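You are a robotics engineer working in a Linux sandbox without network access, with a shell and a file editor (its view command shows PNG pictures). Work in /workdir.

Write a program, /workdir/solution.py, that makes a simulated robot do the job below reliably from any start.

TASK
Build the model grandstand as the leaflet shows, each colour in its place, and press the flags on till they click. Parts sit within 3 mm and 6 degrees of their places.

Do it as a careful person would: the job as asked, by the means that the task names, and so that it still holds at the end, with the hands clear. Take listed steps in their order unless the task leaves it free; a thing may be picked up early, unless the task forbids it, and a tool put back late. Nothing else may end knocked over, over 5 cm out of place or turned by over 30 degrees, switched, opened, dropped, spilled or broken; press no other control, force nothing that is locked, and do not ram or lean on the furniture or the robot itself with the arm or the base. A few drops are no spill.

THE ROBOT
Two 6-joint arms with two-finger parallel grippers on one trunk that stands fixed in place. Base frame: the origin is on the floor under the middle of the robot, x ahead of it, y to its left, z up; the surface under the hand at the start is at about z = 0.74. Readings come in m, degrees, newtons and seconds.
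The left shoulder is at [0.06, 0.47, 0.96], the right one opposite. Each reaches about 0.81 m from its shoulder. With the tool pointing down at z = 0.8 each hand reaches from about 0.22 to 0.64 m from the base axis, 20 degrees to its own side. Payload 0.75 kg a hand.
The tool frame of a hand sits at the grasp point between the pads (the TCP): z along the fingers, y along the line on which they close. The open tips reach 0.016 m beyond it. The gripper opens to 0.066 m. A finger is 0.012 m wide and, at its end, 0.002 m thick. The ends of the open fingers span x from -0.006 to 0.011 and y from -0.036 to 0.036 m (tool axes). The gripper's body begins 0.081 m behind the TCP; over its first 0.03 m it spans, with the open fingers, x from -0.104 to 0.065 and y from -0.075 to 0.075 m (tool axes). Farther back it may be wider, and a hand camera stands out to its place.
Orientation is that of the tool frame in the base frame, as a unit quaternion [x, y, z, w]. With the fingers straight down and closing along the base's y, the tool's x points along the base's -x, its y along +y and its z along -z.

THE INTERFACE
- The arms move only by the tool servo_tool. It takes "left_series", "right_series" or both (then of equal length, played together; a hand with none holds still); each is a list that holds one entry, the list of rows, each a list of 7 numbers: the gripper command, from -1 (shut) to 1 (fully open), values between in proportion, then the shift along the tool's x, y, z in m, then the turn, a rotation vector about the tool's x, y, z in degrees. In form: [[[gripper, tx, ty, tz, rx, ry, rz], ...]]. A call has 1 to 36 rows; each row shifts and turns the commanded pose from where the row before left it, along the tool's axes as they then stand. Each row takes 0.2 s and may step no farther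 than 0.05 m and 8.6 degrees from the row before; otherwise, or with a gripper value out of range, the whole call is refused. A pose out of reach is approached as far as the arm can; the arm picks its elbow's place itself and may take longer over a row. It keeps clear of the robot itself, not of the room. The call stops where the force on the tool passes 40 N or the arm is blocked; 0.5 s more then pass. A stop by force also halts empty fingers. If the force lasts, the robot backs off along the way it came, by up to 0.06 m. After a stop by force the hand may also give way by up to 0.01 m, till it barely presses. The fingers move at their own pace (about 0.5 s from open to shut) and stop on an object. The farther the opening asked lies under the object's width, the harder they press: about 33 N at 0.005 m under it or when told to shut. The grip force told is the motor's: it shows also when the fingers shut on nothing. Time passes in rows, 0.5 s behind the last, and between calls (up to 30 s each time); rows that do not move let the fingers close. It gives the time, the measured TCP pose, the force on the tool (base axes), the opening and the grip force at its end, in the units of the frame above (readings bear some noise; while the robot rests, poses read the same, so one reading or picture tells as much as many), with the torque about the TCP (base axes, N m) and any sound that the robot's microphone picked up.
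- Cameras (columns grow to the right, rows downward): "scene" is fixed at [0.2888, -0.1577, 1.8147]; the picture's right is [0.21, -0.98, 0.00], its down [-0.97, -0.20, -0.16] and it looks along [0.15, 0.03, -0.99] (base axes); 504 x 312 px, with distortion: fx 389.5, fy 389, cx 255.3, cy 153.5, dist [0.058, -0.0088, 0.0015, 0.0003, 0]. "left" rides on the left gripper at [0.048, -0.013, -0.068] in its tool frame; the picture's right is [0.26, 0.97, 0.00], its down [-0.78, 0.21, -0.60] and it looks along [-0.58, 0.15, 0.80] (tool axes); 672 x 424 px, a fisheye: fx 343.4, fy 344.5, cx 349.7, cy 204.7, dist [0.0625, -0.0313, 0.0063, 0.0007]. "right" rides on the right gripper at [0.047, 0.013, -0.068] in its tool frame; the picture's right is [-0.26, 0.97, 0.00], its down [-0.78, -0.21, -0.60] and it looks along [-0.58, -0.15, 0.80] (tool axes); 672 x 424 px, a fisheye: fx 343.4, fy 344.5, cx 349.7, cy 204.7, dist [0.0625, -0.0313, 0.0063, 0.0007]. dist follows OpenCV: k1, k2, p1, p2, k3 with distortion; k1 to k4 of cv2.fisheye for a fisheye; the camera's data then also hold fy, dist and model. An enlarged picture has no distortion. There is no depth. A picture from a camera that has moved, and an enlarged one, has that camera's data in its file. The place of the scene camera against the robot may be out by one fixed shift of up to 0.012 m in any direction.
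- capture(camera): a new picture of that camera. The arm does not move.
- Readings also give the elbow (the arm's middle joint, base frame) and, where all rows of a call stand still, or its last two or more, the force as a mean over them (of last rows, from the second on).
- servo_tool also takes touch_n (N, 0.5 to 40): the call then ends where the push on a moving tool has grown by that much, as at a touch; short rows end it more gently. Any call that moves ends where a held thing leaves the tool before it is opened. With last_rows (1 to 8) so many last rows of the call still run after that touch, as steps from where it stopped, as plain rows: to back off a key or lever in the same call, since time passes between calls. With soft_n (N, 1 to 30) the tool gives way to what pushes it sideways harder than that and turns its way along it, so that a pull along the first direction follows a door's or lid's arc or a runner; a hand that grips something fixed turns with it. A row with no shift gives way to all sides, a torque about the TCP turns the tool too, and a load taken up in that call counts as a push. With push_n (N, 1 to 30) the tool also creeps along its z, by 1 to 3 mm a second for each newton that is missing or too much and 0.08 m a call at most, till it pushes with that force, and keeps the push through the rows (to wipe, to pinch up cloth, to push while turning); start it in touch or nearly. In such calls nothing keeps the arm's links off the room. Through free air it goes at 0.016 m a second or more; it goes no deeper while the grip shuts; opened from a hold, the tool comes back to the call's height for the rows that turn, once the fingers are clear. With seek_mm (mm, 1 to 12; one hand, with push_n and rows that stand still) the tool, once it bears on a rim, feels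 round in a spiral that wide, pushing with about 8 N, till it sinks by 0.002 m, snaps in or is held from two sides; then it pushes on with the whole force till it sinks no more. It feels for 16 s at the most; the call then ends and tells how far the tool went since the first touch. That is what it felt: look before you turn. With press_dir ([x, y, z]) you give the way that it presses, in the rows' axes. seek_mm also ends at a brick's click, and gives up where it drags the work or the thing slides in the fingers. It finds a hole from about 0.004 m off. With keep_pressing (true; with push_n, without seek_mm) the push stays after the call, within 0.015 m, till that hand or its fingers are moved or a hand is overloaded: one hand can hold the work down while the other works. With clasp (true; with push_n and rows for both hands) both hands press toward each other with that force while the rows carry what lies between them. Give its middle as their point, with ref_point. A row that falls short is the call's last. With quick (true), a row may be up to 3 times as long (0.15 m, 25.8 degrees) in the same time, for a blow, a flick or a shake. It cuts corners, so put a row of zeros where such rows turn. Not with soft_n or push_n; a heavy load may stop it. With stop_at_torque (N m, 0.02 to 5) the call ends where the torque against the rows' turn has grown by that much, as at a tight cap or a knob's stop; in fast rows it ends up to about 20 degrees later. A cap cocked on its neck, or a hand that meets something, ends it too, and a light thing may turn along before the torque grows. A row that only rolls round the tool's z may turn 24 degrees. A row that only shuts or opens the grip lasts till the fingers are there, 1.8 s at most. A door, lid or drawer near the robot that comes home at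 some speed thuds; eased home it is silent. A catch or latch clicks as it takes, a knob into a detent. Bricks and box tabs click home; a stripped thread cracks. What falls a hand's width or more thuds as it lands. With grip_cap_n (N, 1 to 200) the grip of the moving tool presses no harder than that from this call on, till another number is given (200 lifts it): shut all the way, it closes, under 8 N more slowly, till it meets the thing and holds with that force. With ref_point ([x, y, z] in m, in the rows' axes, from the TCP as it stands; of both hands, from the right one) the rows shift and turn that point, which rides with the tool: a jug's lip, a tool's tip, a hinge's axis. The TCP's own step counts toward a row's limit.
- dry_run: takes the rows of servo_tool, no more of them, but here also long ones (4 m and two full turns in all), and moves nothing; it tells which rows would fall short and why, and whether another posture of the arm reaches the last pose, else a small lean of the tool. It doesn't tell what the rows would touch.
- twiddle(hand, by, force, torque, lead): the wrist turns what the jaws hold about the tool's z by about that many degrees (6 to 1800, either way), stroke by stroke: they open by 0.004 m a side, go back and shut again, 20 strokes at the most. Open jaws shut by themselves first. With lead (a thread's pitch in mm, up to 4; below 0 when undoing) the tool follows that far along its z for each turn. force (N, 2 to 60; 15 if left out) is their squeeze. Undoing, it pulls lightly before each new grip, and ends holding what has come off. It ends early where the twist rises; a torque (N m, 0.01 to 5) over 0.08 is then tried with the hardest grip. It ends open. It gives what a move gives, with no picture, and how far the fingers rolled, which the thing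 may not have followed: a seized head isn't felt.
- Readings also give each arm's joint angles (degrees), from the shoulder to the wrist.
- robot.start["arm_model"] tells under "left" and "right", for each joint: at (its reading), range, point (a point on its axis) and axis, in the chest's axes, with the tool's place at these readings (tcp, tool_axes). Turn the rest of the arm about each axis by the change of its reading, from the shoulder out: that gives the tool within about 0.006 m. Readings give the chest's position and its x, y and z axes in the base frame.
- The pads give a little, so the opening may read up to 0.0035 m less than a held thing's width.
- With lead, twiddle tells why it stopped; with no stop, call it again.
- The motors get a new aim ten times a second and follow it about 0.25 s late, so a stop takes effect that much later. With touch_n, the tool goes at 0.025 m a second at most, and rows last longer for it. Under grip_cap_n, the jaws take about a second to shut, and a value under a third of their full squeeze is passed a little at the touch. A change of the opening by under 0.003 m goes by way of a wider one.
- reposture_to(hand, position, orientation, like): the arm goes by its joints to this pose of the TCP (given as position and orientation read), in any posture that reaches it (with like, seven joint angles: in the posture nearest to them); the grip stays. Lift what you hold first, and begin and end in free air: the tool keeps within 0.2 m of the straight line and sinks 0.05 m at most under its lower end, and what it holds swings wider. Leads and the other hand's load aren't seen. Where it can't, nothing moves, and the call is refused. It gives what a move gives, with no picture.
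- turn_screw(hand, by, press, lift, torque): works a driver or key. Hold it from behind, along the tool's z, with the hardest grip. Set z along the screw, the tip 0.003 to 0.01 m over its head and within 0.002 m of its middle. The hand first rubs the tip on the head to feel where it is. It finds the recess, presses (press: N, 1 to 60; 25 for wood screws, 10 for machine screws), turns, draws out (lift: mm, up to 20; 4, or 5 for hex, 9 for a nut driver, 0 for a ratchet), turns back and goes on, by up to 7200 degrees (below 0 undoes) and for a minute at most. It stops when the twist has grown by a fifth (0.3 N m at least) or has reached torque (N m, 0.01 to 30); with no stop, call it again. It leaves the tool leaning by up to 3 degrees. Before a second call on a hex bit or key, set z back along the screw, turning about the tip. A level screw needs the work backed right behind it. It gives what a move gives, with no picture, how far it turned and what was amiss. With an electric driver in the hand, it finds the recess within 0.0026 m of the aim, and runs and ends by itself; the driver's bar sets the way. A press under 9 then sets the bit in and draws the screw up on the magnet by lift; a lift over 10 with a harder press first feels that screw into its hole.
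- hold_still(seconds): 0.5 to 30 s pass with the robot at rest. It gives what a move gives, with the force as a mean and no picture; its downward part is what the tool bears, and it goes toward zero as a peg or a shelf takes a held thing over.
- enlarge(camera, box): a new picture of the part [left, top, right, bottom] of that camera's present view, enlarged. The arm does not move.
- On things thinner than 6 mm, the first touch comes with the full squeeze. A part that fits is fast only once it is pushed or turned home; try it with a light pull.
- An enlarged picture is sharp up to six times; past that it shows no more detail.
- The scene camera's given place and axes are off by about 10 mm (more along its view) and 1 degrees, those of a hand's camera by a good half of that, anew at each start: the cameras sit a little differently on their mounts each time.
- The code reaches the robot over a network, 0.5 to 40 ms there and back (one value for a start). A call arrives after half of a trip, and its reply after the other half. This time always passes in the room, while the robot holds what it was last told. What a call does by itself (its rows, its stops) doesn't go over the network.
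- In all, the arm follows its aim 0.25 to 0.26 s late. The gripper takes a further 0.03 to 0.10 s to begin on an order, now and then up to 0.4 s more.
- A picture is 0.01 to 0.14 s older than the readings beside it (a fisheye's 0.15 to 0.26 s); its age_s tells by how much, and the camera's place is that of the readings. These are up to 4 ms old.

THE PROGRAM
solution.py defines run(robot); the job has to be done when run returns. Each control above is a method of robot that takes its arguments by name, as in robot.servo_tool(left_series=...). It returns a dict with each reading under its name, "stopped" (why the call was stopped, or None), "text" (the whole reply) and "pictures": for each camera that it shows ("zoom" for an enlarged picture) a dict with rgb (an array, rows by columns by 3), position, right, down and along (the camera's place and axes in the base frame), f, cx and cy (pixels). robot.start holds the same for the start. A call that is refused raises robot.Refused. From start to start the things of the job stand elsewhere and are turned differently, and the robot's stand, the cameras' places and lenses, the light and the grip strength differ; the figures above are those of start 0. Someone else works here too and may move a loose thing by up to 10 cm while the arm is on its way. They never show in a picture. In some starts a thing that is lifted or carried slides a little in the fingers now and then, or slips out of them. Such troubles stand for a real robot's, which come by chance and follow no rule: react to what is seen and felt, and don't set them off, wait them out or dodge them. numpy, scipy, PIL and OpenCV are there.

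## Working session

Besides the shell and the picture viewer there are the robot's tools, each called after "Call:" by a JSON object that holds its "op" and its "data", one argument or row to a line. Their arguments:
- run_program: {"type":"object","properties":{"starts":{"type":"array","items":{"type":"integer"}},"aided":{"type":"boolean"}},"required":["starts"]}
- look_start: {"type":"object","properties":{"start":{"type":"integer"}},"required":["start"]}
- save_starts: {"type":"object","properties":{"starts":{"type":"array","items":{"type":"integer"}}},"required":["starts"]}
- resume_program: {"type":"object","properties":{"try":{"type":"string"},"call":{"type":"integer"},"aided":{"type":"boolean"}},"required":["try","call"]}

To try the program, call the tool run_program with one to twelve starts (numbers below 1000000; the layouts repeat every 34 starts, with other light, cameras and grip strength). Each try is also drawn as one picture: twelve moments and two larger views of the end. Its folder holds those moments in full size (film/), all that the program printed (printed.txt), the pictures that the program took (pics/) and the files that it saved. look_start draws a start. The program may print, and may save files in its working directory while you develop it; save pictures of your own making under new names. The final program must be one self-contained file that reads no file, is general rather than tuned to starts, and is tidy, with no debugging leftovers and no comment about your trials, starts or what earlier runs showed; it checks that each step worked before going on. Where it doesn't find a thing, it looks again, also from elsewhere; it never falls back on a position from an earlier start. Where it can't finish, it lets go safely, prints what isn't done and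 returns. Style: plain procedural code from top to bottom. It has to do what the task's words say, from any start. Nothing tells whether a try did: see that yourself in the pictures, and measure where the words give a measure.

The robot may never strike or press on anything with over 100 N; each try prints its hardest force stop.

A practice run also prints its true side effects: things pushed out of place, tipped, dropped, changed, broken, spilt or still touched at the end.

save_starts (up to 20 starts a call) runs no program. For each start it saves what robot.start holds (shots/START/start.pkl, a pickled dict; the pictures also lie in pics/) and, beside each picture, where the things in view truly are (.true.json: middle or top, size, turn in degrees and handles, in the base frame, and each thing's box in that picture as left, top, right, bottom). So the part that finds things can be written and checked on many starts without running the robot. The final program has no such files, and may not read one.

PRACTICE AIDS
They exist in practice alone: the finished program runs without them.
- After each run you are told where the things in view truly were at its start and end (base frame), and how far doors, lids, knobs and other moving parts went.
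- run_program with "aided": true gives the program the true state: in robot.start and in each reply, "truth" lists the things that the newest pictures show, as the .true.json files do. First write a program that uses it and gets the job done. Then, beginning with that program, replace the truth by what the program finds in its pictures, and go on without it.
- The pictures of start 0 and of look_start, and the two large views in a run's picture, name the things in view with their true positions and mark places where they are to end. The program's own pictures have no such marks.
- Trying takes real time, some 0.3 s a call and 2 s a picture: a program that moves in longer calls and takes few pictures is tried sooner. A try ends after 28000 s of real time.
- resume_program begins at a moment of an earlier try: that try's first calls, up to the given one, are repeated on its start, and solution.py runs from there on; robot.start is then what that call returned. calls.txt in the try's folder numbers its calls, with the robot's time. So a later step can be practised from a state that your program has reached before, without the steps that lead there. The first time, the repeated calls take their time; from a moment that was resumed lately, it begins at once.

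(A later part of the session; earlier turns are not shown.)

```bash
cd /workdir; cat src/h_find.py src/h_hunt.py
```

```text
# ---------------------------------------------------------------- finding things by their paint

PAINTS = dict(  # log(red / green) and log(blue / green) against the base plate, and the range of brightness
    mat=(-0.23, 0.17, 0.25, 0.85), wood=(0.19, -0.27, 0.35, 2), white=(0, 0.01, 0.55, 2), navy=(-0.09, 0.19, 0.05, 0.38),
    red=(0.68, -0.02, 0.3, 2), blue=(-0.32, 0.46, 0.4, 2), teal=(-0.39, 0.01, 0.2, 0.8), green=(-0.5, -0.37, 0.2, 1),
    yellow=(0.18, -0.82, 0.25, 2), orange=(0.52, -0.53, 0.3, 2))


def tints(rgb):
    """For each pixel log(red / green), log(blue / green) and the log of its brightness."""
    logs = np.log(rgb + 6)
    return np.stack([logs[..., 0] - logs[..., 1], logs[..., 2] - logs[..., 1], logs.max(-1)], -1)


def from_above(view, T, half, step):
    """The picture laid onto the plane z = 0 of the pose T, out to `half` along x and y, and where it shows."""
    pic, camera, blockers = view
    xs, ys = (np.arange(-round(h / step), round(h / step) + 1) * step for h in half)
    points = moved(T, np.stack(np.meshgrid(xs, ys, [0.0], indexing="ij"), -1)[:, :, 0])
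    uv = to_pixels(pic, moved(inv(camera), points))
    shows = in_picture(pic, uv, 2)
    shows[shows] = ~shaded(blockers, camera[:3, 3], points[shows] + 2 * MM * UP, 1.5 * MM)
    return tints(sample(smooth(pic), uv)), shows, points


def find_kit(world, arm):
    """Looks for the light base plate on the blue mat. Gives whether it was found."""
    kit, step = world["kit"], 4 * MM
    pic = take_picture(world, arm)
    if not observe_fingers(world, arm, pic):
        return False
    level = pose((0.47, 0, TABLE_TOP - TABLE * MM))
    tint, shows, points = from_above(view_of(world, pic, kit), level, (0.4, 0.5), step)
    mat = np.clip((tint[..., 1] - tint[..., 0] - 0.1) * 6, 0, 1)
    plate = np.clip((0.33 - np.abs(tint[..., 1] - tint[..., 0] + 0.1)) * 8, 0, 1) * np.clip((tint[..., 2] - 4.4) * 4, 0, 1)
    maps = (np.dstack([plate, mat]) * shows[..., None]).astype(np.float32)
    grid, found = np.stack(np.mgrid[-48:49, -48:49], -1) * step, []
    for yaw in range(-45, 46, 5):
        beyond = (np.abs(grid @ about(2, yaw)[:2, :2]) - (0.066, 0.126)).max(-1)
        masks = np.dstack([beyond < 0, (beyond > 0) & (beyond < 0.04)])
        scores = cv2.filter2D(maps[..., 0], -1, masks[..., 0] / masks[..., 0].sum())
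        scores *= cv2.filter2D(maps[..., 1], -1, masks[..., 1] / masks[..., 1].sum())
        found.append((scores.max(), yaw, points.reshape(-1, 3)[scores.argmax()]))
    _, yaw, middle = max(found, key=lambda f: f[0])
    assume(world, kit, None, pose(middle, (0, 0, yaw)), spread((100, 100, 2), (0.05, 0.05, 10)))
    result = match(world, kit, pic, spread((8, 8, 15), (2.5, 2.5, 3)))
    kit["known"] = result["score"] > 0.55 and result["count"] > 150
    if kit["known"]:
        learn(world, kit, arm["camera"], result)
    return kit["known"]


def look(world, arm):
    """A whole picture, in which the kit shows the camera where it is, and what the plate's white is like."""
    pic = take_picture(world, arm)
    observe_kit(world, pic)
    tint, shows, _ = from_above(view_of(world, pic, None), place(world["kit"]), (0.045, 0.12), 5 * MM)
    if shows.sum() > 150:
        arm["camera"]["white"] = np.median(tint[shows], 0)
    return pic


def find_leaflet(world, arm):
    """Measures where the leaflet stands behind the mat, so that the arms keep off it."""
    leaflet, pic = world["leaflet"], look(world, arm)
    view, usual = view_of(world, pic, leaflet), leaflet["local"]
    doubt = spread_about(poses(usual[:3, :3].T, 0), (12, 12, 1), (0.1, 0.7, 4))
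    best = max((fit(view, leaflet["shape"], place(world["kit"]) @ pose((0, y, 0)) @ usual, doubt)
                for y in np.arange(-0.1, 0.11, 0.02)), key=lambda result: result["score"])
    if best["score"] > 0.5:
        leaflet["local"] = inv(place(world["kit"])) @ best["pose"]


def get_bearings(world):
    """Finds the kit, and shows it to each camera in several postures, which tells the errors of the arms."""
    for arm in world["arms"]:
        travel(world, arm, home(arm))
    for arm, y in itertools.product(world["arms"][::-1], (0.1, 0.2, 0.0)):
        if not world["kit"]["known"]:
            travel(world, arm, aimed((0.40, -y * arm["side"], 1.04), 0, -10))
            find_kit(world, arm)
    need(world["kit"]["known"], "the base plate is not to be seen")
    for arm in world["arms"][::-1]:
        side, fingers_seen = arm["side"], False
        for x, y, z, yaw, tilt in ((-0.05, 0.08, 0.24, 0, 0), (-0.03, 0.07, 0.17, 35, 15), (0, 0.08, 0.16, 90, 20),
                                   (-0.06, 0.1, 0.16, -30, 5), (-0.1, 0.05, 0.14, 20, 40)):
            T = aimed(moved(place(world["kit"]), (x, -y * side, z)), yaw * side, tilt)
            for _ in range(30):
                if joints_for(arm, T)[1] < 8:
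                    T = pose(0.01 * unit(arm["shoulder"] - T[:3, 3]) * (1, 1, 0)) @ T
            travel(world, arm, T)
            fingers_seen = fingers_seen or observe_fingers(world, arm, take_picture(world, arm))
            look(world, arm)
        need(fingers_seen, f"the {arm['name']} camera doesn't show its fingers")
        if arm["name"] == "right":
            find_leaflet(world, arm)
        travel(world, arm, home(arm))


def go_and_see(world, arm, points, distance, slopes, solids=(), across=()):
    """Takes the arm to where its camera sees the points well. Gives whether it could."""
    views, _ = viewpoints(world, arm, points, distance, slopes, surroundings(world, arm) + list(solids), across)
    for T in views[:40:8]:
        way = route(world, arm, T)
        if way is not None:
            drive(world, arm, way)
            set_fingers(world, arm, OPEN)
            return True
    return False


def on_table(world, pic, part, T, half, step):
    """The same, leaving out what is known to be something else and what lies beyond the table."""
    view = view_of(world, pic, part)
    tint, shows, points = from_above(view, T, half, step)
    eye, at = moved(inv(place(world["kit"])), view[1][:3, 3]), moved(inv(place(world["kit"])), points)
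    at = eye + (at - eye) * (TABLE * MM - eye[2]) / (at[..., 2:] - eye[2])
    return tint, shows & (at[..., 0] > -0.222) & (np.abs(at[..., 1]) < 0.595), points


def paint_maps(tint, camera, paints):
    """How much each pixel looks like each of the paints rather than like any other, from -1 to 1."""
    tint, off = tint - camera["white"].astype(np.float32), {}
    for paint, (red, blue, darkest, lightest) in PAINTS.items():
        colour = np.hypot(tint[..., 0] - red, tint[..., 1] - blue) / (0.12 + 0.22 * norm((red, blue)))
        shade = np.maximum(np.log(darkest) - tint[..., 2], tint[..., 2] - np.log(lightest)).clip(0) / 0.25
        off[paint] = np.hypot(colour, shade)
    return np.dstack([np.clip(np.min([off[k] for k in off if k not in (paint, "teal")], 0).clip(0, 3) - off[paint], -1, 1)
                      for paint in paints]).astype(np.float32)


def paints_of(part):
    """A part's own paint and its other one."""
    return [part["paint"], next((paint for paint in part["shape"]["paints"] if paint != "own"), part["paint"])]


def ground(world, point):
    """The height, in the kit's frame, of the plate, the mat or the table under a point of that frame."""
    plate, mat = world["kit"]["shape"]["solids"][:2]
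    return next((s["corners"][:, 2].max() for s in (plate, mat) if depth_in(s, np.r_[point[:2], s["middle"][2]]) > 0), TABLE * MM)


def silhouette(shape, T, eye, step, size):
    """How a part at the pose T shows on the plane z = 0: masks of its own paint, its other paint and its rim."""
    label = np.zeros((2 * size + 1, 2 * size + 1), np.uint8)
    for s, paint in sorted(zip(shape["bulk"], shape["paints"]), key=lambda item: -norm(moved(T, item[0]["middle"]) - eye)):
        rays = moved(T, s["corners"]) - eye
        flat = (eye - rays * eye[2] / rays[:, 2:])[:, 1::-1] / step + size
        cv2.fillConvexPoly(label, cv2.convexHull(np.round(flat * 8).astype(np.int32)), 1 + (paint != "own"), shift=3)
    around = (cv2.dilate(label, np.ones((9, 9), np.uint8)) > 0) & (cv2.dilate(label, np.ones((3, 3), np.uint8)) == 0)
    return np.dstack([label == 1, label == 2, -2.5 * around]).astype(np.float32)


def guess_poses(world, pic, part, spot, reach):
    """The poses of a part, lying within reach of a spot in the kit's frame, that best explain the paints in
    the picture: a list of (share of the part's paint seen, pose), and a function that rates any pose so."""
    shape = part["shape"]
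    floor = place(world["kit"]) @ pose(np.r_[spot[:2], ground(world, spot)])
    eye, step = moved(inv(floor), place(pic["camera"])[:3, 3]), np.clip(shape["radius"] / 22, 0.8 * MM, 3 * MM)
    size = int(shape["radius"] * (1 + 1.5 * norm(eye[:2]) / eye[2] * (shape["radius"] < 0.07)) / step) + 6
    tint, shows, _ = on_table(world, pic, part, floor, [size * step + reach] * 2, step)
    maps = paint_maps(tint, pic["camera"], paints_of(part)) * shows[..., None]
    maps = np.dstack([maps * np.float32([1, 0.6]), maps[..., 0].clip(0)])
    found, padded, shifts = [], [fft.next_fast_len(len(maps), True)] * 2, len(maps) - 2 * size
    spectrum = fft.rfft2(np.moveaxis(maps, -1, 0), padded)
    for rest, yaw in itertools.product(shape["rests"], np.arange(0, 360, 15 if shape["radius"] < 0.04 else 6)):
        T = poses(about(2, yaw), 0) @ rest
        masks = silhouette(shape, T, eye, step, size)
        scores = fft.irfft2((spectrum * fft.rfft2(np.moveaxis(masks, -1, 0), padded).conj()).sum(0), padded)[:shifts, :shifts]
        shift = (np.array(np.unravel_index(scores.argmax(), scores.shape)) - len(scores) // 2) * step
        found.append((scores.max() * (1 + 0.15 * (T[2, 2] > 0.9)), masks[..., :2].sum(), floor @ poses(np.eye(3), np.r_[shift, 0]) @ T))
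    area, best = np.mean([f[1] for f in found]), []
    for score, _, T in sorted(found, key=lambda f: -f[0])[:40]:
        if len(best) < 6 and all(norm(turn_of(inv(T) @ other @ pose(turn=(0, 0, turn)))) > 40 for _, other in best for turn in shape["turns"]):
            best.append((score / area, T))
    return best, lambda T: (maps * silhouette(shape, inv(floor) @ T, eye, step, len(maps) // 2)).sum() / area


def pin_down(world, pic, part, spot, reach):
    """Finds the pose of a part near a spot by its paints and its edges. Gives whether it is there."""
    shape, view, kit = part["shape"], view_of(world, pic, part), place(world["kit"])
    guesses, rate = guess_poses(world, pic, part, spot, reach)
    fits, long = [], shape["radius"] > 0.04
    for share, T in guesses:
        if share > max(0.05, guesses[0][0] - 0.3):
            level = poses((inv(T) @ kit)[:3, :3], shape["middle"])
            doubt = spread_about(level, (3, 3, 2), 7) if not long else spread_about(pose(shape["middle"]), 3, np.where(
                np.ptp(shape["corners"], axis=0) > 1.9 * shape["radius"], 10, 2.5))
            result = fit(view, shape, T, doubt)
            fits.append(dict(result, doubt=doubt, painted=rate(result["pose"])))
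    most = max([result["explains"] for result in fits] + [50])
    best = max(fits, default=None, key=lambda r: r["explains"] / most + 0.5 * r["painted"] - 0.005 * r["strain"] + 0.1 * r["pose"][2, 2])
    if not best or best["score"] < max(0.42, 0.56 - 0.5 * best["painted"]) or best["count"] < 60 or best["painted"] < (0.42 if long else 0.08):
        return False
    assume(world, part, world["kit"], inv(kit) @ best["pose"], best["doubt"])
    part["known"] = True
    learn(world, part, pic["camera"], match(world, part, pic, spread(0.1, 0.1)))
    return True


def spot_parts(world, arm, parts):
    """Looks for the parts, the large ones first, in what the arm's camera shows from where it is."""
    pic, kit, step = look(world, arm), place(world["kit"]), 2 * MM
    for part in sorted(parts, key=lambda part: -part["shape"]["radius"]):
        radius = part["shape"]["radius"]
        tint, shows, points = on_table(world, pic, part, kit @ pose((0.02, 0, (MAT + 8) * MM)), (0.25, 0.59), step)
        paint = paint_maps(tint, arm["camera"], [part["paint"]])[..., 0].clip(0) * shows
        peaks = cv2.GaussianBlur(paint, (0, 0), 0.2 * radius / step) - cv2.GaussianBlur(paint, (0, 0), 0.6 * radius / step)
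        for _ in range(3):
            spot = points.reshape(-1, 3)[peaks.argmax()]
            if peaks.max() < 0.08 or part["known"]:
                break
            peaks[np.linalg.norm(points - spot, axis=-1) < radius] = 0
            share, T = guess_poses(world, pic, part, moved(inv(kit), spot), 0.7 * radius)[0][0]
            if share > (0.45 if radius > 0.04 else 0.05):
                middle = moved(T, part["shape"]["middle"])
                close = take_picture(world, arm, middle, 1.1 * radius + 15 * MM)
                if not pin_down(world, close, part, moved(inv(kit), middle), 12 * MM):
                    part["hints"].append(moved(inv(kit), middle))
            elif share > 0.25:
                part["hints"].append(moved(inv(kit), spot))


def survey(world, wanted):
    """Looks over the table, from ever new sides, till the wanted parts and all other loose ones are found."""
    patches = (("right", (-210, -70), (-230, 60)), ("left", (-210, 130), (140, 420)), ("right", (-210, -30), (-540, -200)),
               ("right", (0, 190), (-520, -160)), ("left", (-210, 130), (-120, 140)))
    sights = [[] for _ in patches]
    for distance in (0.36, 0.3, 0.25):
        for (name, xs, ys), before in zip(patches, sights):
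            missing = [part for part in world["parts"] if not part["known"]]
            if not any(part is each for part in missing for each in wanted):
                return
            arm = world["arms"][name == "right"]
            points = moved(place(world["kit"]), np.array(list(itertools.product(np.linspace(*xs, 5), np.linspace(*ys, 7), [MAT + 15]))) * MM)
            if go_and_see(world, arm, points, distance, (75, 88, 60, 48), [], before):
                before.append(unit(points.mean(0) - place(arm["camera"])[:3, 3]))
                spot_parts(world, arm, missing)


# ---------------------------------------------------------------- finding a part that has fallen

def evidence(view, solids, part):
    """What a picture has to say about a missing part, at a quarter of its size: the distance to the known solids,
    and how much each pixel looks like the part's own and other paint where these wouldn't show anyway."""
    pic, camera, _ = view
    rgb = cv2.resize(smooth(pic), None, fx=0.25, fy=0.25, interpolation=cv2.INTER_AREA)
    uv = np.moveaxis(np.indices(rgb.shape[:2])[::-1], 0, -1) * 4 + 1.5
    far, which = first_hits(solids, camera[:3, 3], to_rays(pic, uv).reshape(-1, 3) @ camera[:3, :3].T, 1 * MM)
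    expected = np.array([str(s["paint"]) for s in solids] + ["any"])[which].reshape(rgb.shape[:2])
    maps = paint_maps(tints(rgb), pic["camera"], paints_of(part))
    for k, paint in enumerate(paints_of(part)):
        maps[..., k] = np.where(np.isin(expected, (paint, "any", "None")), maps[..., k].clip(None, 0), maps[..., k])
    return dict(view=view, far=far.reshape(rgb.shape[:2]), maps=maps)


def rating(part, evidences, Ts, blur, edges):
    """How well each of many poses of the part explains the paints in the pictures and, with some weight, their edges."""
    shape, total = part["shape"], np.zeros(len(Ts))
    points, normals, owners = shape["scatter"]
    other = np.array([paint != "own" for paint in shape["paints"]], int)[owners]
    ids = thinned(np.arange(len(shape["at"])), 200)[0]
    for each in evidences:
        pic, camera, _ = each["view"]
        M, scale = (inv(camera) @ Ts).astype(np.float32), pic["f"] / norm(moved(inv(camera), Ts[0, :3, 3]))
        eyes = -np.einsum("nji,nj->ni", M[:, :3, :3], M[:, :3, 3])

        def projected(at):
            P = swept(M, at.astype(np.float32))
            uv = to_pixels(pic, P)
            u, v = np.moveaxis(np.clip(uv / 4, 0, np.array(each["far"].shape[::-1]) - 1).astype(int), -1, 0)
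            return uv, u, v, in_picture(pic, uv, 2) & (np.sqrt(np.einsum("nij,nij->ni", P, P)) < each["far"][v, u] + 5 * MM)

        def facing(at, normal):
            return (eyes @ normal.T - np.sum(at * normal, 1)) / np.linalg.norm(eyes, axis=1, keepdims=True)

        _, u, v, shows = projected(points)
        maps = cv2.GaussianBlur(each["maps"], (0, 0), blur * scale / 4)
        total += 4 * np.mean(maps[v, u, other] * shows * facing(points, normals).clip(0), 1)
        if edges:
            at, level = shape["at"][ids], int(np.clip(np.log2(blur * scale / 1.5), 0, 3))
            uv, _, _, shows = projected(at)
            f1, f2 = facing(at, shape["n1"][ids]), facing(at, shape["n2"][ids])
            shows &= ((f1 > 0) != (f2 > 0)) | (shape["crease"][ids] & (np.minimum(f1, f2) > 0.12))
            along = to_pixels(pic, swept(M, (at + 2 * MM * shape["way"][ids]).astype(np.float32))) - uv
            way = np.round(np.arctan2(along[..., 0], -along[..., 1]) / np.pi * WAYS).astype(int) % WAYS
            maps = edge_maps(pic, level)
            u, v = np.moveaxis(np.clip(uv / 2 ** level + 0.5, 0, np.array(maps.shape[:0:-1]) - 1).astype(int), -1, 0)
            total += edges * 2 * ((maps[way, v, u] / 255 - 0.3) * shows) @ shape["length"][ids] / shape["length"][ids].sum()
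    return total / len(evidences)


def tumbled(part, solids, centre, reach, count):
    """Random poses in which the part may have come to lie on the solids, with its middle within reach of a centre."""
    shape, step = part["shape"], 3 * MM
    size = int((reach + shape["radius"]) / step) + 2
    eye = centre + 100 * UP
    grid = centre + np.dstack([np.moveaxis(np.indices((2 * size + 1,) * 2) - size, 0, -1) * step, np.zeros((2 * size + 1,) * 2)])
    heights = eye[2] - first_hits(solids, eye, unit(grid.reshape(-1, 3) - eye), -1.5 * MM)[0].reshape(grid.shape[:2]) + 1.5 * MM
    rests = np.array([rest[:3, :3] for rest in shape["rests"]] + [np.eye(3)])
    lean = RANDOM.normal(size=(count, 3)) * RANDOM.choice([0.02, 0.2, 0.6], (count, 1))
    R = Rotation.from_rotvec(lean).as_matrix() @ about(2, RANDOM.uniform(0, 360, count)) @ rests[RANDOM.integers(len(rests), size=count)]
    Ts = poses(R, np.c_[RANDOM.uniform(-reach, reach, (count, 2)), np.zeros(count)]) @ pose(-shape["middle"])
    skin = swept(Ts.astype(np.float32), shape["skin"][thinned(np.arange(len(shape["skin"])), 80)[0]].astype(np.float32))
    i, j = np.moveaxis(np.round(skin[..., :2] / step).astype(int) + size, -1, 0)
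    Ts[:, :3, 3] += np.c_[np.tile(centre[:2], (count, 1)), (heights[i, j].clip(TABLE_TOP) - skin[..., 2]).max(1)]
    return Ts


def likeliest(part, evidences, solids, centre, reach):
    """Distinct poses near a centre that explain the pictures well, best first: the best of many random ones,
    each improved by random steps."""
    shape = part["shape"]
    middle, coarse = pose(shape["middle"]), 1.5 * MM + shape["radius"] / 25
    for span in (reach, 0.25 * shape["radius"] + 3 * MM):
        Ts = tumbled(part, solids, centre, span, 12000)
        merit = np.concatenate([rating(part, evidences, some_Ts, coarse + span / 60, 0) for some_Ts in np.split(Ts, 6)])
        Ts, kept = Ts[np.argsort(-merit)[:1500]], []
        while len(Ts) and len(kept) < 16:
            kept.append(Ts[0])
            Ts = Ts[np.linalg.norm(swept(Ts, shape["corners"]) - moved(Ts[0], shape["corners"]), axis=2).max(1) > 0.6 * shape["radius"]]
        Ts = np.array(kept)
        for size in np.geomspace(2 * coarse, 0.6 * MM, 12):
            steps = RANDOM.normal(size=(len(Ts) * 70, 6)) * size * RANDOM.uniform(0.1, 1.2, (len(Ts) * 70, 1))
            steps[::70] = 0
            steps = poses(Rotation.from_rotvec(steps[:, 3:] / shape["levers"]).as_matrix(), steps[:, :3])
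            Ts = (Ts @ middle)[:, None] @ steps.reshape(-1, 70, 4, 4) @ inv(middle)
            merit = rating(part, evidences, Ts.reshape(-1, 4, 4), 0.7 * size, 1).reshape(-1, 70)
            Ts, merit = Ts[np.arange(len(Ts)), merit.argmax(1)], merit.max(1)
        Ts = Ts[np.argsort(-merit)]
        centre = moved(Ts[0], shape["middle"])
    return Ts


def fit_in_all(part, views, T):
    """Fits the part to several views in turn."""
    cov, results = spread_about(pose(part["shape"]["middle"]), 2, np.degrees(2.5 * MM / part["shape"]["levers"])), []
    for view in views * 2:
        results.append(fit(view, part["shape"], T, cov + spread(0.4, 0.2), spread(1e-3, 1e-3) if len(results) >= len(views) else None))
        T, cov = results[-1]["pose"], results[-1]["cov"]
    shown = [result for result in results[len(views):] if result["count"] >= 40]
    return dict(pose=T, explains=sum(result["explains"] for result in shown),
                score=np.median([result["score"] for result in shown]) if len(shown) > 1 else 0.0)


def hunt(world, part, centre):
    """Looks from several sides for a part that lies, in any way, not far from a point. Gives whether it was found."""
    kit, radius, seen, sights = world["kit"], part["shape"]["radius"], [], []
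    centre, reach = np.r_[centre[:2], place(kit)[2, 3]], 0.11
    for slopes in ((70, 85, 55), (50, 65, 38), (60, 45, 80), (45, 60, 35)):
        arms = sorted(world["arms"], key=lambda arm: norm(arm["shoulder"] - centre))
        points = centre + np.array(list(itertools.product((-1, 0, 1), (-1, 0, 1), (0.1,)))) * (0.5 * reach + 0.4 * radius)
        arm = next((arm for arm in arms if go_and_see(world, arm, points, 0.13 + 1.1 * reach + 0.6 * radius, slopes, [], sights)), None)
        if arm is None:
            continue
        look(world, arm)
        pic = take_picture(world, arm, centre, reach + radius)
        observe_kit(world, pic)
        view, solids = view_of(world, pic, part), obstacles(world, part)
        sights.append(unit(centre - view[1][:3, 3]))
        hands = [s for each in world["arms"] for s in gripper_solids(place(each["hand"]), each["width"])[:8 if each is arm else None]]
        seen.append((evidence(view, solids + hands, part), inv(place(kit)) @ view[1]))
        evidences = [dict(each, view=(each["view"][0], place(kit) @ camera, each["view"][2])) for each, camera in seen]
        if len(seen) < 2:
            continue
        fits = [fit_in_all(part, [each["view"] for each in evidences], T) for T in likeliest(part, evidences, solids, centre, reach)[:6]]
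        painted = rating(part, evidences, np.array([result["pose"] for result in fits]), 1 * MM, 0)
        most = max([result["explains"] for result in fits] + [50])
        best = np.argmax([result["explains"] / most for result in fits] + painted)
        if fits[best]["score"] > 0.5 and painted[best] > -0.1:
            assume(world, part, kit, inv(place(kit)) @ fits[best]["pose"], spread_about(pose(part["shape"]["middle"]), 1, 1.5))
            part["known"] = True
            return True
    return False


def lose(world, part):
    """Notes that a part is no longer where it was believed to be."""
    attach(world, part, world["kit"])
    part.update(known=False, built=False, hints=[moved(part["local"], part["shape"]["middle"])])


def find_again(world, part):
    """Hunts for a part wherever there is a hint of it, and looks over the whole table for it."""
    for arm in world["arms"]:
        go_home(world, arm)
    for last in (False, True):
        for _ in range(3):
            if part["hints"] and not part["known"]:
                hint = part["hints"][0]
                part["hints"] = [other for other in part["hints"] if norm(other - hint) > 0.06]
                hunt(world, part, moved(place(world["kit"]), hint))
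        if not part["known"] and not last:
            survey(world, [part])
    need(part["known"], f"the {part['name']} is not to be seen")
```

```bash
cd /workdir; cat dev/z_log.py dev/env.py dev/sm.sh dev/lg.sh dev/v.py
```

```text
# ======== development logging
import pickle, time, traceback, os
np.set_printoptions(precision=2, suppress=True, linewidth=200)
DEV = dict(calls=0, obs=[], moves=[], out=None, t=0.0, world=None, t0=time.process_time())


def log(*a):
    print('%4d %6.1f' % (DEV['calls'], DEV['t']), *a, file=DEV['out'], flush=True)


def tw(T):
    return twist_of(T) * np.r_[[1000] * 3, [57.3] * 3]


class Spy:
    def __init__(self, robot):
        self.robot, self.start = robot, robot.start
        self.Refused = robot.Refused

    def __getattr__(self, name):
        def call(**k):
            r = getattr(self.robot, name)(**k)
            DEV['calls'] += 1
            DEV['t'] = r.get('t', DEV['t']) or DEV['t']
            for p in (r.get('pictures') or {}).values():
                p['index'] = DEV['calls']
            if name == 'servo_tool':
                n = [x for x in k if x.endswith('series')][0][:-7]
                DEV['moves'].append((DEV['calls'], n, len(k[n + '_series'][0]), r[n + '_position'], r[n + '_ft_force'], r[n + '_width'], r['text']))
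                words = [l for l in r['text'].split('\n') if not l.startswith(('left_', 'right_', 't:', 'chest')) and 'allow a turn' not in l]
                if r['stopped'] or any(w in r['text'] for w in ('heard', 'short')):
                    log('REPLY', n, r['stopped'], ' | '.join(words)[:300])
            return r
        return call


def state(world, full=False):
    keys = ('local', 'known', 'built', 'errors', 'lag', 'lag doubt', 'grip', 'width', 'joints', 'reading', 'command', 'white', 'gain', 'clicked', 'steps', 'goal')
    idx = lambda t: None if t is None else [t is o for o in world['things']].index(True)
    out = [dict({k: (t[k].copy() if k == 'lag doubt' else t[k]) for k in keys if k in t and (full or k != 'gain')}, parent=idx(t['parent']), **({'held': idx(t['held'])} if 'held' in t else {})) for t in world['things']]
    return out, world['cov'].astype(np.float64 if full else np.float32) if full else None


def restore(world, st):
    for t, s in zip(world['things'], st[0]):
        t.update(s)
        for k in ('parent', 'held'):
            if k in s:
                t[k] = None if s[k] is None else world['things'][s[k]]
    if st[1] is not None:
        world['cov'] = st[1].astype(float)


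def wrap(name, after=None, before=None):
    f = globals()[name]

    def g(*a, **k):
        if before: before(*a, **k)
        r = f(*a, **k)
        if after: after(r, *a, **k)
        return r
    globals()[name] = g


def _match(r, world, thing, pic, around=None):
    d = tw(inv(place(thing)) @ r['pose'])
    log('  fit', pic.get('index'), 'LR'[pic['camera'] is world['arms'][1]['camera']], thing['name'], 'score %.2f n %d strain %.1f' % (r['score'], r['count'], r['strain']), 'd', d, 'sd', np.sqrt(np.diag(r['cov'])) * np.r_[[1000] * 3, [57.3] * 3])
    DEV['obs'].append(dict(index=pic.get('index'), arm=int(pic['camera'] is world['arms'][1]['camera']), thing=thing['name'], pose=r['pose'], prior=r['prior'], score=r['score'], state=state(world)))


def _pic(r, world, arm, *a, **k):
    DEV['obs'].append(dict(index=r.get('index'), arm=int(arm is world['arms'][1]), thing=None, state=state(world, DEV.get('full'))))


def _pin(r, world, pic, part, spot, reach):
    log('pin', pic['index'], part['name'], r, np.round(spot * 1000), tw(part['local']) if r else '')
    DEV['obs'].append(dict(index=pic['index'], pin=part['name'], spot=spot, ok=r, thing=None, state=state(world)))


wrap('match', _match)
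wrap('take_picture', _pic)
wrap('pin_down', _pin)
wrap('make_world', lambda r, robot: DEV.update(world=r))
wrap('observe_fingers', lambda r, world, arm, pic: log('fingers', arm['name'], r, arm['camera']['local'][:3, 3] * 1000))
_run = globals().get('run')


def finish():
    pickle.dump(DEV.get('drives'), open('drives.pkl', 'wb'))
    pickle.dump((DEV['obs'], DEV['moves'], state(DEV['world'], True), {k: v for k, v in DEV['start'].items()}), open('data.pkl', 'wb'))
    log('cpu %.0f' % (time.process_time() - DEV['t0']))


def run(robot):
    DEV['out'] = open('log.txt', 'w'); DEV['full'] = True
    DEV['start'] = {k: ({c: {a: b for a, b in p.items()} for c, p in v.items()} if k == 'pictures' else v) for k, v in robot.start.items()}
    try:
        globals().get('experiment', _run)(Spy(robot))
    except Exception:
        print(traceback.format_exc()[-600:])
        log(traceback.format_exc())
    finish()


def _step(r, world, part, good):
    g = r['grasp']
    z = (place(part) @ g['G'])[:3, 2]
    log('PLAN', part['name'], r['arm']['name'], '%.1f' % r['cost'], 'pad', moved(g['G'], PAD) * 1000, 'w %.1f' % (g['width'] * 1000), 'tilt %d az %d' % (np.degrees(np.arccos(-z[2])), np.degrees(np.arctan2(z[1], z[0]))), r['kind'], '' if r['kind'] == 'build' else np.round(tw(r['spot'])))


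def _off(r, part, goal):
    log('   off', part['name'], tw(inv(goal) @ inv(place(part['support'])) @ place(part)))


def _drive(r, world, arm, Ts, free=True):
    DEV.setdefault('drives', []).append(dict(call=DEV['calls'], arm=arm['name'], q0=DEV['q0'], path=readings_for(arm, Ts), cmd=joints_for(arm, arm['command'])[0], q=arm['joints'], lag=DEV['lag0'], free=free, held=arm['held'] and arm['held']['name'], F=r[arm['name'] + '_ft_force'], M=r[arm['name'] + '_ft_torque']))
    log('   drive', arm['name'][0], len(Ts), 'free' if free else 'CONTACT', 'miss', (place(arm['hand'])[:3, 3] - Ts[-1][:3, 3]) * 1000, '%.2f' % norm(turn_of(inv(Ts[-1]) @ place(arm['hand']))), 'F', np.array(r[arm['name'] + '_ft_force']), 'w %.1f' % (arm['width'] * 1000))


def snap(world, part):
    DEV['obs'].append(dict(index=DEV['calls'], step=part['name'], thing=None, pin=None, state=state(world, True), grasps=[a.get('grasp') for a in world['arms']]))
    log('STEP', part['name'])


wrap('plan', _step)
wrap('off_goal', _off)
wrap('drive', _drive, lambda world, arm, *a, **k: DEV.update(q0=arm['joints'], lag0=arm['lag']))
wrap('next_step', None, snap)
wrap('set_fingers', lambda r, world, arm, width: log('   fingers', arm['name'][0], '%.1f -> %.1f' % (width * 1000, arm['width'] * 1000)))
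wrap('shows_paint', lambda r, world, pic, part: r or log('   NO PAINT', part['name']))
wrap('need', None, lambda c, t: c or log('TROUBLE', t))
wrap('hunt', lambda r, world, part, c: log('HUNT', part['name'], r, tw(part['local']) if r else ''), lambda world, part, c: log('hunting', part['name'], c * 1000))
wrap('review', None, lambda world: log('REVIEW'))
wrap('put_aside', None, lambda world, arm: log('ASIDE'))
wrap('confirm', lambda r, world, arms, part, goal: r or log('NOT CONFIRMED', part['name']))
_print = print


def print(*a, **k):
    if a and isinstance(a[0], Exception) and not isinstance(a[0], RuntimeError):
        log('BUG', traceback.format_exc())
    _print(*a, **k)
import os,sys,pickle,json,time,glob,types
os.environ['OMP_NUM_THREADS']='1'; os.environ['OPENBLAS_NUM_THREADS']='1'
for _f in sorted(glob.glob('/workdir/src/*.py')): exec(compile(open(_f).read(),_f,'exec'))
exec(open('/workdir/dev/tools.py').read())
np.set_printoptions(precision=2,suppress=True,linewidth=170)
#!/bin/sh
# sm.sh RUN : summary of troubles
for d in /workdir/runs/$(printf %03d $1)_start*; do echo "== ${d##*/} $(tail -1 $d/log.txt)"; grep 'TROUBLE\|REPLY\|HUNT\|BUG\|ASIDE\|NOT CONF\|Error\|PLAN.*\(rest\|park\|hand\)' $d/log.txt | grep -v 'None heard: snap' | sed 's/  */ /g; s/\[ /[/g; s/ \]/]/g' | cut -c1-${W:-130} | awk '{k=$3$4$5$6$7$8; if(c[k]++<2) print}' | head -${N:-14}; done
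#!/bin/sh
# lg.sh RUN START from to [pattern to drop]
awk -v a=$3 -v b=$4 '$1>=a && $1<=b' /workdir/runs/$(printf %03d $1)_start$2/log.txt | grep -v "${5:-XXXX}" | sed 's/  */ /g; s/\[ /[/g; s/ \]/]/g' | cut -c1-${W:-140}
exec(open('/workdir/dev/env.py').read())
# usage: run start idx[:thing,thing] ...
R=Run(int(sys.argv[1]),int(sys.argv[2])); ims=[]
for a in sys.argv[3:]:
    i=int(a.split(':')[0]); pic=R.pic(i); w=R.w
    later=[o for o in R.obs if o.get('index') is not None and o['index']>i]
    fits=[o for o in R.obs if o.get('index')==i and o.get('thing')]
    im=big(pic,1).copy(); plain=a.endswith('p')
    if not a.endswith(':'):
        for o in {o['thing']:o for o in fits}.values():
            R.at(o); t=R.part(o['thing']); draw(im,view_of(w,pic,t),t['shape'],o['pose'],(255,0,255) if t is not w['kit'] else (0,255,255),most=500)
        R.pic(i); arm=pic['camera']['parent']['parent']
        draw(im,(pic,place(pic['camera']),[]),finger_tips(arm['width']),place(arm['hand']),(0,255,0))
    if im.shape[0]!=672: im=np.vstack([im,np.zeros((672-im.shape[0],672,3),np.uint8)])
    cv2.putText(im,str(i),(5,20),0,0.7,(255,255,0),2); ims.append(im)
n=len(ims)
tile(ims,min(n,2 if n<=4 else 3),scale=1.0 if n<=2 else 0.8 if n<=4 else 0.66)
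```

```bash
cd /workdir; cat dev/tools.py dev/sub.py; cat src/c_arm.py; grep -n "^def \|^[A-Z_]* = " src/a_geom.py src/b_fit.py
```

```text
sys.path.insert(0,'/workdir')
from montage import montage
def loadpic(run,idx,start=None):
    d=glob.glob('/workdir/runs/%03d_start%s'%(run,'*' if start is None else start))[0]
    f=glob.glob(d+'/pics/%03d_*.json'%idx)[0]
    c=json.load(open(f)); c={k:(np.array(v) if isinstance(v,list) else v) for k,v in c.items()}
    c['rgb']=cv2.imread(f[:-4]+'png')[:,:,::-1].copy(); return c
def save(img,out='/tmp/m.png'): cv2.imwrite(out,np.ascontiguousarray(img[:,:,::-1]))
def tile(ims,cols,out='/tmp/m.png',scale=1.0,labels=None): montage([np.ascontiguousarray(i[:,:,::-1]) for i in ims],cols,out,scale,labels)
def draw(img,view,model,T,col=(255,0,255),sc=1,most=1500):
    ids,c,_=visible_edges(view,model,T,most)
    if len(ids):
        for u,v in outline(view,model,T,ids,c)['uv']: cv2.circle(img,(int(((u+.5)*sc-.5)*16),int(((v+.5)*sc-.5)*16)),10,col,-1,cv2.LINE_AA,4)
    return img
def big(pic,sc=1,gam=1):
    im=cv2.resize(pic['rgb'],None,fx=sc,fy=sc,interpolation=cv2.INTER_CUBIC)
    return im if gam==1 else (255*(im/255.)**gam).astype(np.uint8)
def rundata(run,start='*'): return pickle.load(open(glob.glob('/workdir/runs/%03d_start%s'%(run,start))[0]+'/data.pkl','rb'))
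def tw(T): return twist_of(T)*np.r_[[1000]*3,[57.3]*3]
def truth(s):
    out={}
    for f in glob.glob('/workdir/shots/%d/pics/*.true.json'%s):
        for t in json.load(open(f))['things']: out[(t['name'],tuple(t['centre']))]=t
    return list(out.values())
def true_kit(s):
    fr=max([t['centre'] for t in truth(s) if 'frame' in t['name']],key=lambda c:c[1]); return pose([fr[0]-0.075,fr[1]+0.18,0.7637])
def fake_world(s):
    return make_world(types.SimpleNamespace(start=pickle.load(open('/workdir/shots/%d/start.pkl'%s,'rb'))))
def _restore(world, st):
    for t, s in zip(world['things'], st[0]):
        t.update(s)
        for k in ('parent', 'held'):
            if k in s: t[k] = None if s[k] is None else world['things'][s[k]]
    if st[1] is not None: world['cov'] = block_diag(st[1].astype(float),np.zeros((len(world['cov'])-len(st[1]),)*2))
class Run:
    def __init__(s,run,start):
        s.run,s.start=run,start; s.obs,s.moves,s.final,st=rundata(run,start)
        s.w=make_world(types.SimpleNamespace(start=st)); s.taken={o['index']:o for o in s.obs if o.get('thing') is None and 'pin' not in o}
        _restore(s.w,s.final)
        files=sorted(int(os.path.basename(f).split('_')[0]) for f in glob.glob('/workdir/runs/%03d_start%s/pics/*.png'%(run,start)))
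        files=[f for f in files if f>0]; s.file=dict(zip(sorted(s.taken)[::-1],files[::-1]))
    def part(s,name): return next(t for t in s.w['things'] if t.get('name')==name)
    def pic(s,i,restore=True):
        o=s.taken[i]
        if restore: _restore(s.w,o['state'])
        return dict(loadpic(s.run,s.file[i],s.start),camera=s.w['arms'][o['arm']]['camera'],index=i)
    def at(s,o): _restore(s.w,o['state'])
def truth_world(s):
    w=fake_world(s); K=true_kit(s); w['kit'].update(local=K,known=True); P=w['parts']
    for a in w['arms']: a['joints']=joints_for(a,home(a))[0]; locate(a)
    T=truth(s); 
    def setp(p,t):
        z=t['centre'][2]-K[2,3]; R=pose(turn=(0,0,t['yaw']+90))
        if t.get('tilt',0)>60: R=R@pose(turn=(0,90,0))
        p.update(known=True,local=pose(np.array(t['centre'])-K[:3,3])@R@pose(-p['shape']['middle']))
        low=moved(p['local'],p['shape']['corners'])[:,2].min(); p['local'][2,3]+=ground(w,p['local'][:3,3])-low
    tr=[]
    for f in glob.glob('/workdir/shots/%d/pics/*.true.json'%s):
        l=json.load(open(f))['things']
        if len([t for t in l if 'row' in t['name']])>len([t for t in tr if 'row' in t['name']]) : tr=l
    for p,t in zip(P[3:6],[t for t in tr if 'row' in t['name']]): setp(p,t)
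    for p,t in zip(P[6:9],[t for t in T if 'figure' in t['name']]): setp(p,t)
    r=[t for t in T if 'grandstand roof' in t['name']]
    if r: setp(P[16],r[0])
    else: P[16].update(known=True,local=pose((0.058,0.28,MAT*MM)))
    if glob.glob('/workdir/runs/015_start%d'%s):
        R=Run(15,s)
        for k in (17,18):
            if R.w['parts'][k]['known']: P[k].update(known=True,local=R.w['parts'][k]['local'])
    w['leaflet']['local']=pose((0,{15:-0.05,16:0.06,1:-0.08}.get(s,0),0))@w['leaflet']['local']
    return w
def gdesc(T):
    z=T[:3,2]; return 'tilt %d az %d'%(np.degrees(np.arccos(-z[2])),np.degrees(np.arctan2(z[1],z[0])))
def pdesc(w,p,pl):
    g=pl['grasp']; s='%s %.1f pad %s %s'%(pl['arm']['name'][0].upper(),pl['cost'],np.round(moved(g['G'],PAD)*1000).astype(int).tolist(),gdesc(place(p)@g['G']))
    if pl['kind']=='build': return s+' > '+gdesc(pl['spot']@g['G'])
    return s+' '+pl['kind']+' '+pl['taker']['name'][0]+' '+str(np.round(tw(pl['spot'])).astype(int).tolist())
def at_step(run,start,index,name=None):
    R=Run(run,start); o=[o for o in R.obs if o.get('step') and o['index']==index][0]; R.at(o)
    for a,g in zip(R.w['arms'],o['grasps']): a['grasp']=g
    return R,R.w,R.part(o['step'])
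def sub(f,a,b,n=1):
    f='/workdir/'+f; s=open(f).read(); assert a in s,(f,a); open(f,'w').write(s.replace(a,b,n))
def between(f,a,b,new):
    """replaces from a up to (not including) b"""
    f='/workdir/'+f; s=open(f).read(); i=s.index(a); j=s.index(b,i+1) if b else len(s); open(f,'w').write(s[:i]+new+s[j:])


# ---------------------------------------------------------------- the arms

def about(axis, degrees):
    """Rotation matrices about the x, y or z axis (0, 1, 2)."""
    angle = np.radians(degrees)
    R = np.zeros(np.shape(angle) + (3, 3))
    i, j = (axis + 1) % 3, (axis + 2) % 3
    R[..., axis, axis] = 1
    R[..., i, i] = R[..., j, j] = np.cos(angle)
    R[..., j, i], R[..., i, j] = np.sin(angle), -np.sin(angle)
    return R


def poses(rotations, shifts):
    T = np.zeros(np.broadcast_shapes(rotations.shape[:-2], np.shape(shifts)[:-1]) + (4, 4))
    T[..., :3, :3], T[..., :3, 3], T[..., 3, 3] = rotations, shifts, 1
    return T


def tool_reading(reply, name):
    return poses(Rotation.from_quat(reply[name + "_orientation"]).as_matrix(), reply[name + "_position"])


def camera_reading(pic):
    return poses(Rotation.from_matrix(np.c_[pic["right"], pic["down"], pic["along"]]).as_matrix(), pic["position"])


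def arm_build(start, name):
    """The lengths and limits of an arm."""
    model = start["arm_model"][name]
    points = np.array(model["point"] + [model["tcp"]])
    upper = points[3] - points[1]
    outward = np.cross(model["axis"][1], UP)
    return dict(name=name, side=model["axis"][0][2], shoulder=points[1] + start["chest position"],
                upper=norm(upper), bend=np.degrees(np.arctan2(upper @ outward, upper[2])) - model["at"][1],
                fore=norm(points[5] - points[3]), stem=norm(points[7] - points[5]),
                limits=np.delete(model["range"], 2, axis=0))


def forward(arm, q):
    """Tool poses, elbows, wrists and the axes of the four loaded joints, for joint angles."""
    q = np.asarray(q, float) * (arm["side"], 1, 1, arm["side"], 1, arm["side"])
    waist = about(2, q[..., 0])
    fore = waist @ about(1, q[..., 1] + q[..., 2])
    rolled = fore @ about(2, q[..., 3])
    tool = rolled @ about(1, q[..., 4]) @ about(2, q[..., 5])
    elbow = arm["shoulder"] + arm["upper"] * (waist @ about(1, q[..., 1] + arm["bend"]))[..., 2]
    wrist = elbow + arm["fore"] * fore[..., 2]
    axes = waist[..., 1], waist[..., 1], arm["side"] * fore[..., 2], rolled[..., 1]
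    return poses(tool, wrist + arm["stem"] * tool[..., 2]), elbow, wrist, axes


def joints_for(arm, T):
    """Joint angles for tool poses, and by how many degrees they keep off the arm's limits."""
    reach = T[..., :3, 3] - arm["stem"] * T[..., :3, 2] - arm["shoulder"]
    out, far = np.hypot(reach[..., 0], reach[..., 1]), np.linalg.norm(reach, axis=-1)
    a, b = arm["upper"], arm["fore"]
    waist = np.degrees(np.arctan2(reach[..., 1], reach[..., 0]))
    line = np.degrees(np.arctan2(out, reach[..., 2]))
    upper = line - np.degrees(np.arccos(np.clip((a * a + far * far - b * b) / (2 * a * far), -1, 1)))
    fore = line + np.degrees(np.arccos(np.clip((b * b + far * far - a * a) / (2 * b * far), -1, 1)))
    R = np.swapaxes(about(2, waist) @ about(1, fore), -1, -2) @ T[..., :3, :3]
    roll = np.degrees(np.arctan2(R[..., 1, 2], R[..., 0, 2]))
    pitch = np.degrees(np.arccos(np.clip(R[..., 2, 2], -1, 1)))
    spin = np.degrees(np.arctan2(R[..., 2, 1], -R[..., 2, 0]))
    side, lift = arm["side"], upper - arm["bend"]
    q = np.stack([side * waist, lift, fore - lift, side * roll, pitch, side * spin], -1)
    room = np.minimum(q - arm["limits"][:, 0], arm["limits"][:, 1] - q).min(-1) - 4
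    return q, np.minimum.reduce([room, fore - upper - 14, pitch - 12, 110 - np.abs(roll), (out - 0.15) * 200])


def joint_errors(arm, q, errors):
    """By how much the joints truly stand off their readings: an offset, and a sag under the arm's weight."""
    T, elbow, wrist, axes = forward(arm, q)
    levers = (wrist - arm["shoulder"]) / 0.4, (wrist - elbow) / 0.3, T[..., :3, 2], T[..., :3, 2]
    sag = np.zeros(np.shape(q))
    sag[..., 1:5] = errors[9:] * np.stack([np.cross(lever, axis)[..., 2] for lever, axis in zip(levers, axes)], -1)
    return errors[3:9] + sag


def true_tool(arm, errors):
    """Where the tool truly is, if the arm has these errors: a shift of its root (3), offsets (6) and sags (4)."""
    return pose(errors[:3]) @ forward(arm, arm["joints"] + joint_errors(arm, arm["joints"], errors))[0]


def readings_for(arm, T):
    """The joint readings at which the tool truly has the poses T."""
    q = joints_for(arm, pose(-arm["errors"][:3]) @ T @ inv(arm["hand"]["local"]))[0]
    return q - joint_errors(arm, q - joint_errors(arm, q, arm["errors"]), arm["errors"])


def droop(arm, q):
    """How far the commands must lie off the joints to bear the arm's weight."""
    out = np.zeros(np.shape(q))
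    out[..., 1] = -1.2 * np.sin(np.radians(q[..., 1] + arm["bend"]))
    out[..., 2] = -0.5 * np.sin(np.radians(q[..., 1] + q[..., 2]))
    return out
src/a_geom.py:19:MM = 0.001
src/a_geom.py:20:UP = np.array([0.0, 0.0, 1.0])
src/a_geom.py:21:RANDOM = np.random.default_rng(0)
src/a_geom.py:26:def pose(shift=(0, 0, 0), turn=(0, 0, 0)):
src/a_geom.py:34:def inv(T):
src/a_geom.py:41:def moved(T, points):
src/a_geom.py:45:def swept(Ts, points):
src/a_geom.py:50:def raised(T, height):
src/a_geom.py:56:def turn_of(T):
src/a_geom.py:60:def twist_of(T):
src/a_geom.py:65:def from_twist(x):
src/a_geom.py:69:def unit(v):
src/a_geom.py:74:def norm(v):
src/a_geom.py:78:def spread(shift_mm, turn_deg):
src/a_geom.py:83:def adjoint(T):
src/a_geom.py:91:def need(condition, trouble):
src/a_geom.py:98:def solid(corners_mm):
src/a_geom.py:115:def ring(x, y, z, half_x, half_y):
src/a_geom.py:119:def box(xs, ys, zs):
src/a_geom.py:123:def column(x, y, levels):
src/a_geom.py:128:def lathe(x, y, levels, sides=20):
src/a_geom.py:134:def loft(*sections):
src/a_geom.py:139:def rounded(cores, radius):
src/a_geom.py:145:def pebble(xs, ys, zs, radius):
src/a_geom.py:149:def placed(s, T, margin=0.0, paint=None):
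src/a_geom.py:156:def skin_of(s, step):
src/a_geom.py:170:def scattered(solids, count):
src/a_geom.py:183:def rim(x, y, z, half_x, half_y, facing=UP):
src/a_geom.py:190:def make_model(solids, marks=()):
src/a_geom.py:211:def depth_in(s, points):
src/a_geom.py:216:def first_hits(solids, eye, rays, margin=0.0):
src/a_geom.py:232:def shaded(solids, eye, points, margin=0.0):
src/a_geom.py:239:def to_pixels(pic, P):
src/a_geom.py:252:def to_rays(pic, uv):
src/a_geom.py:266:def in_picture(pic, uv, border):
src/a_geom.py:271:def sample(image, uv):
src/b_fit.py:5:WAYS = 12
src/b_fit.py:8:def smooth(pic):
src/b_fit.py:14:def edge_maps(pic, level):
src/b_fit.py:37:def darkness(pic, level=0):
src/b_fit.py:44:def thinned(ids, most):
src/b_fit.py:48:def visible_edges(view, model, T, most):
src/b_fit.py:66:def outline(view, model, T, ids, contour):
src/b_fit.py:81:def edge_offsets(pic, seen, reach, black):
src/b_fit.py:101:def refine(view, model, T, cov, now, reaches, most):
src/b_fit.py:125:def search(view, model, T, cov, tries=1500, keep=3):
src/b_fit.py:159:def fit(view, model, T, cov, around=None):
```

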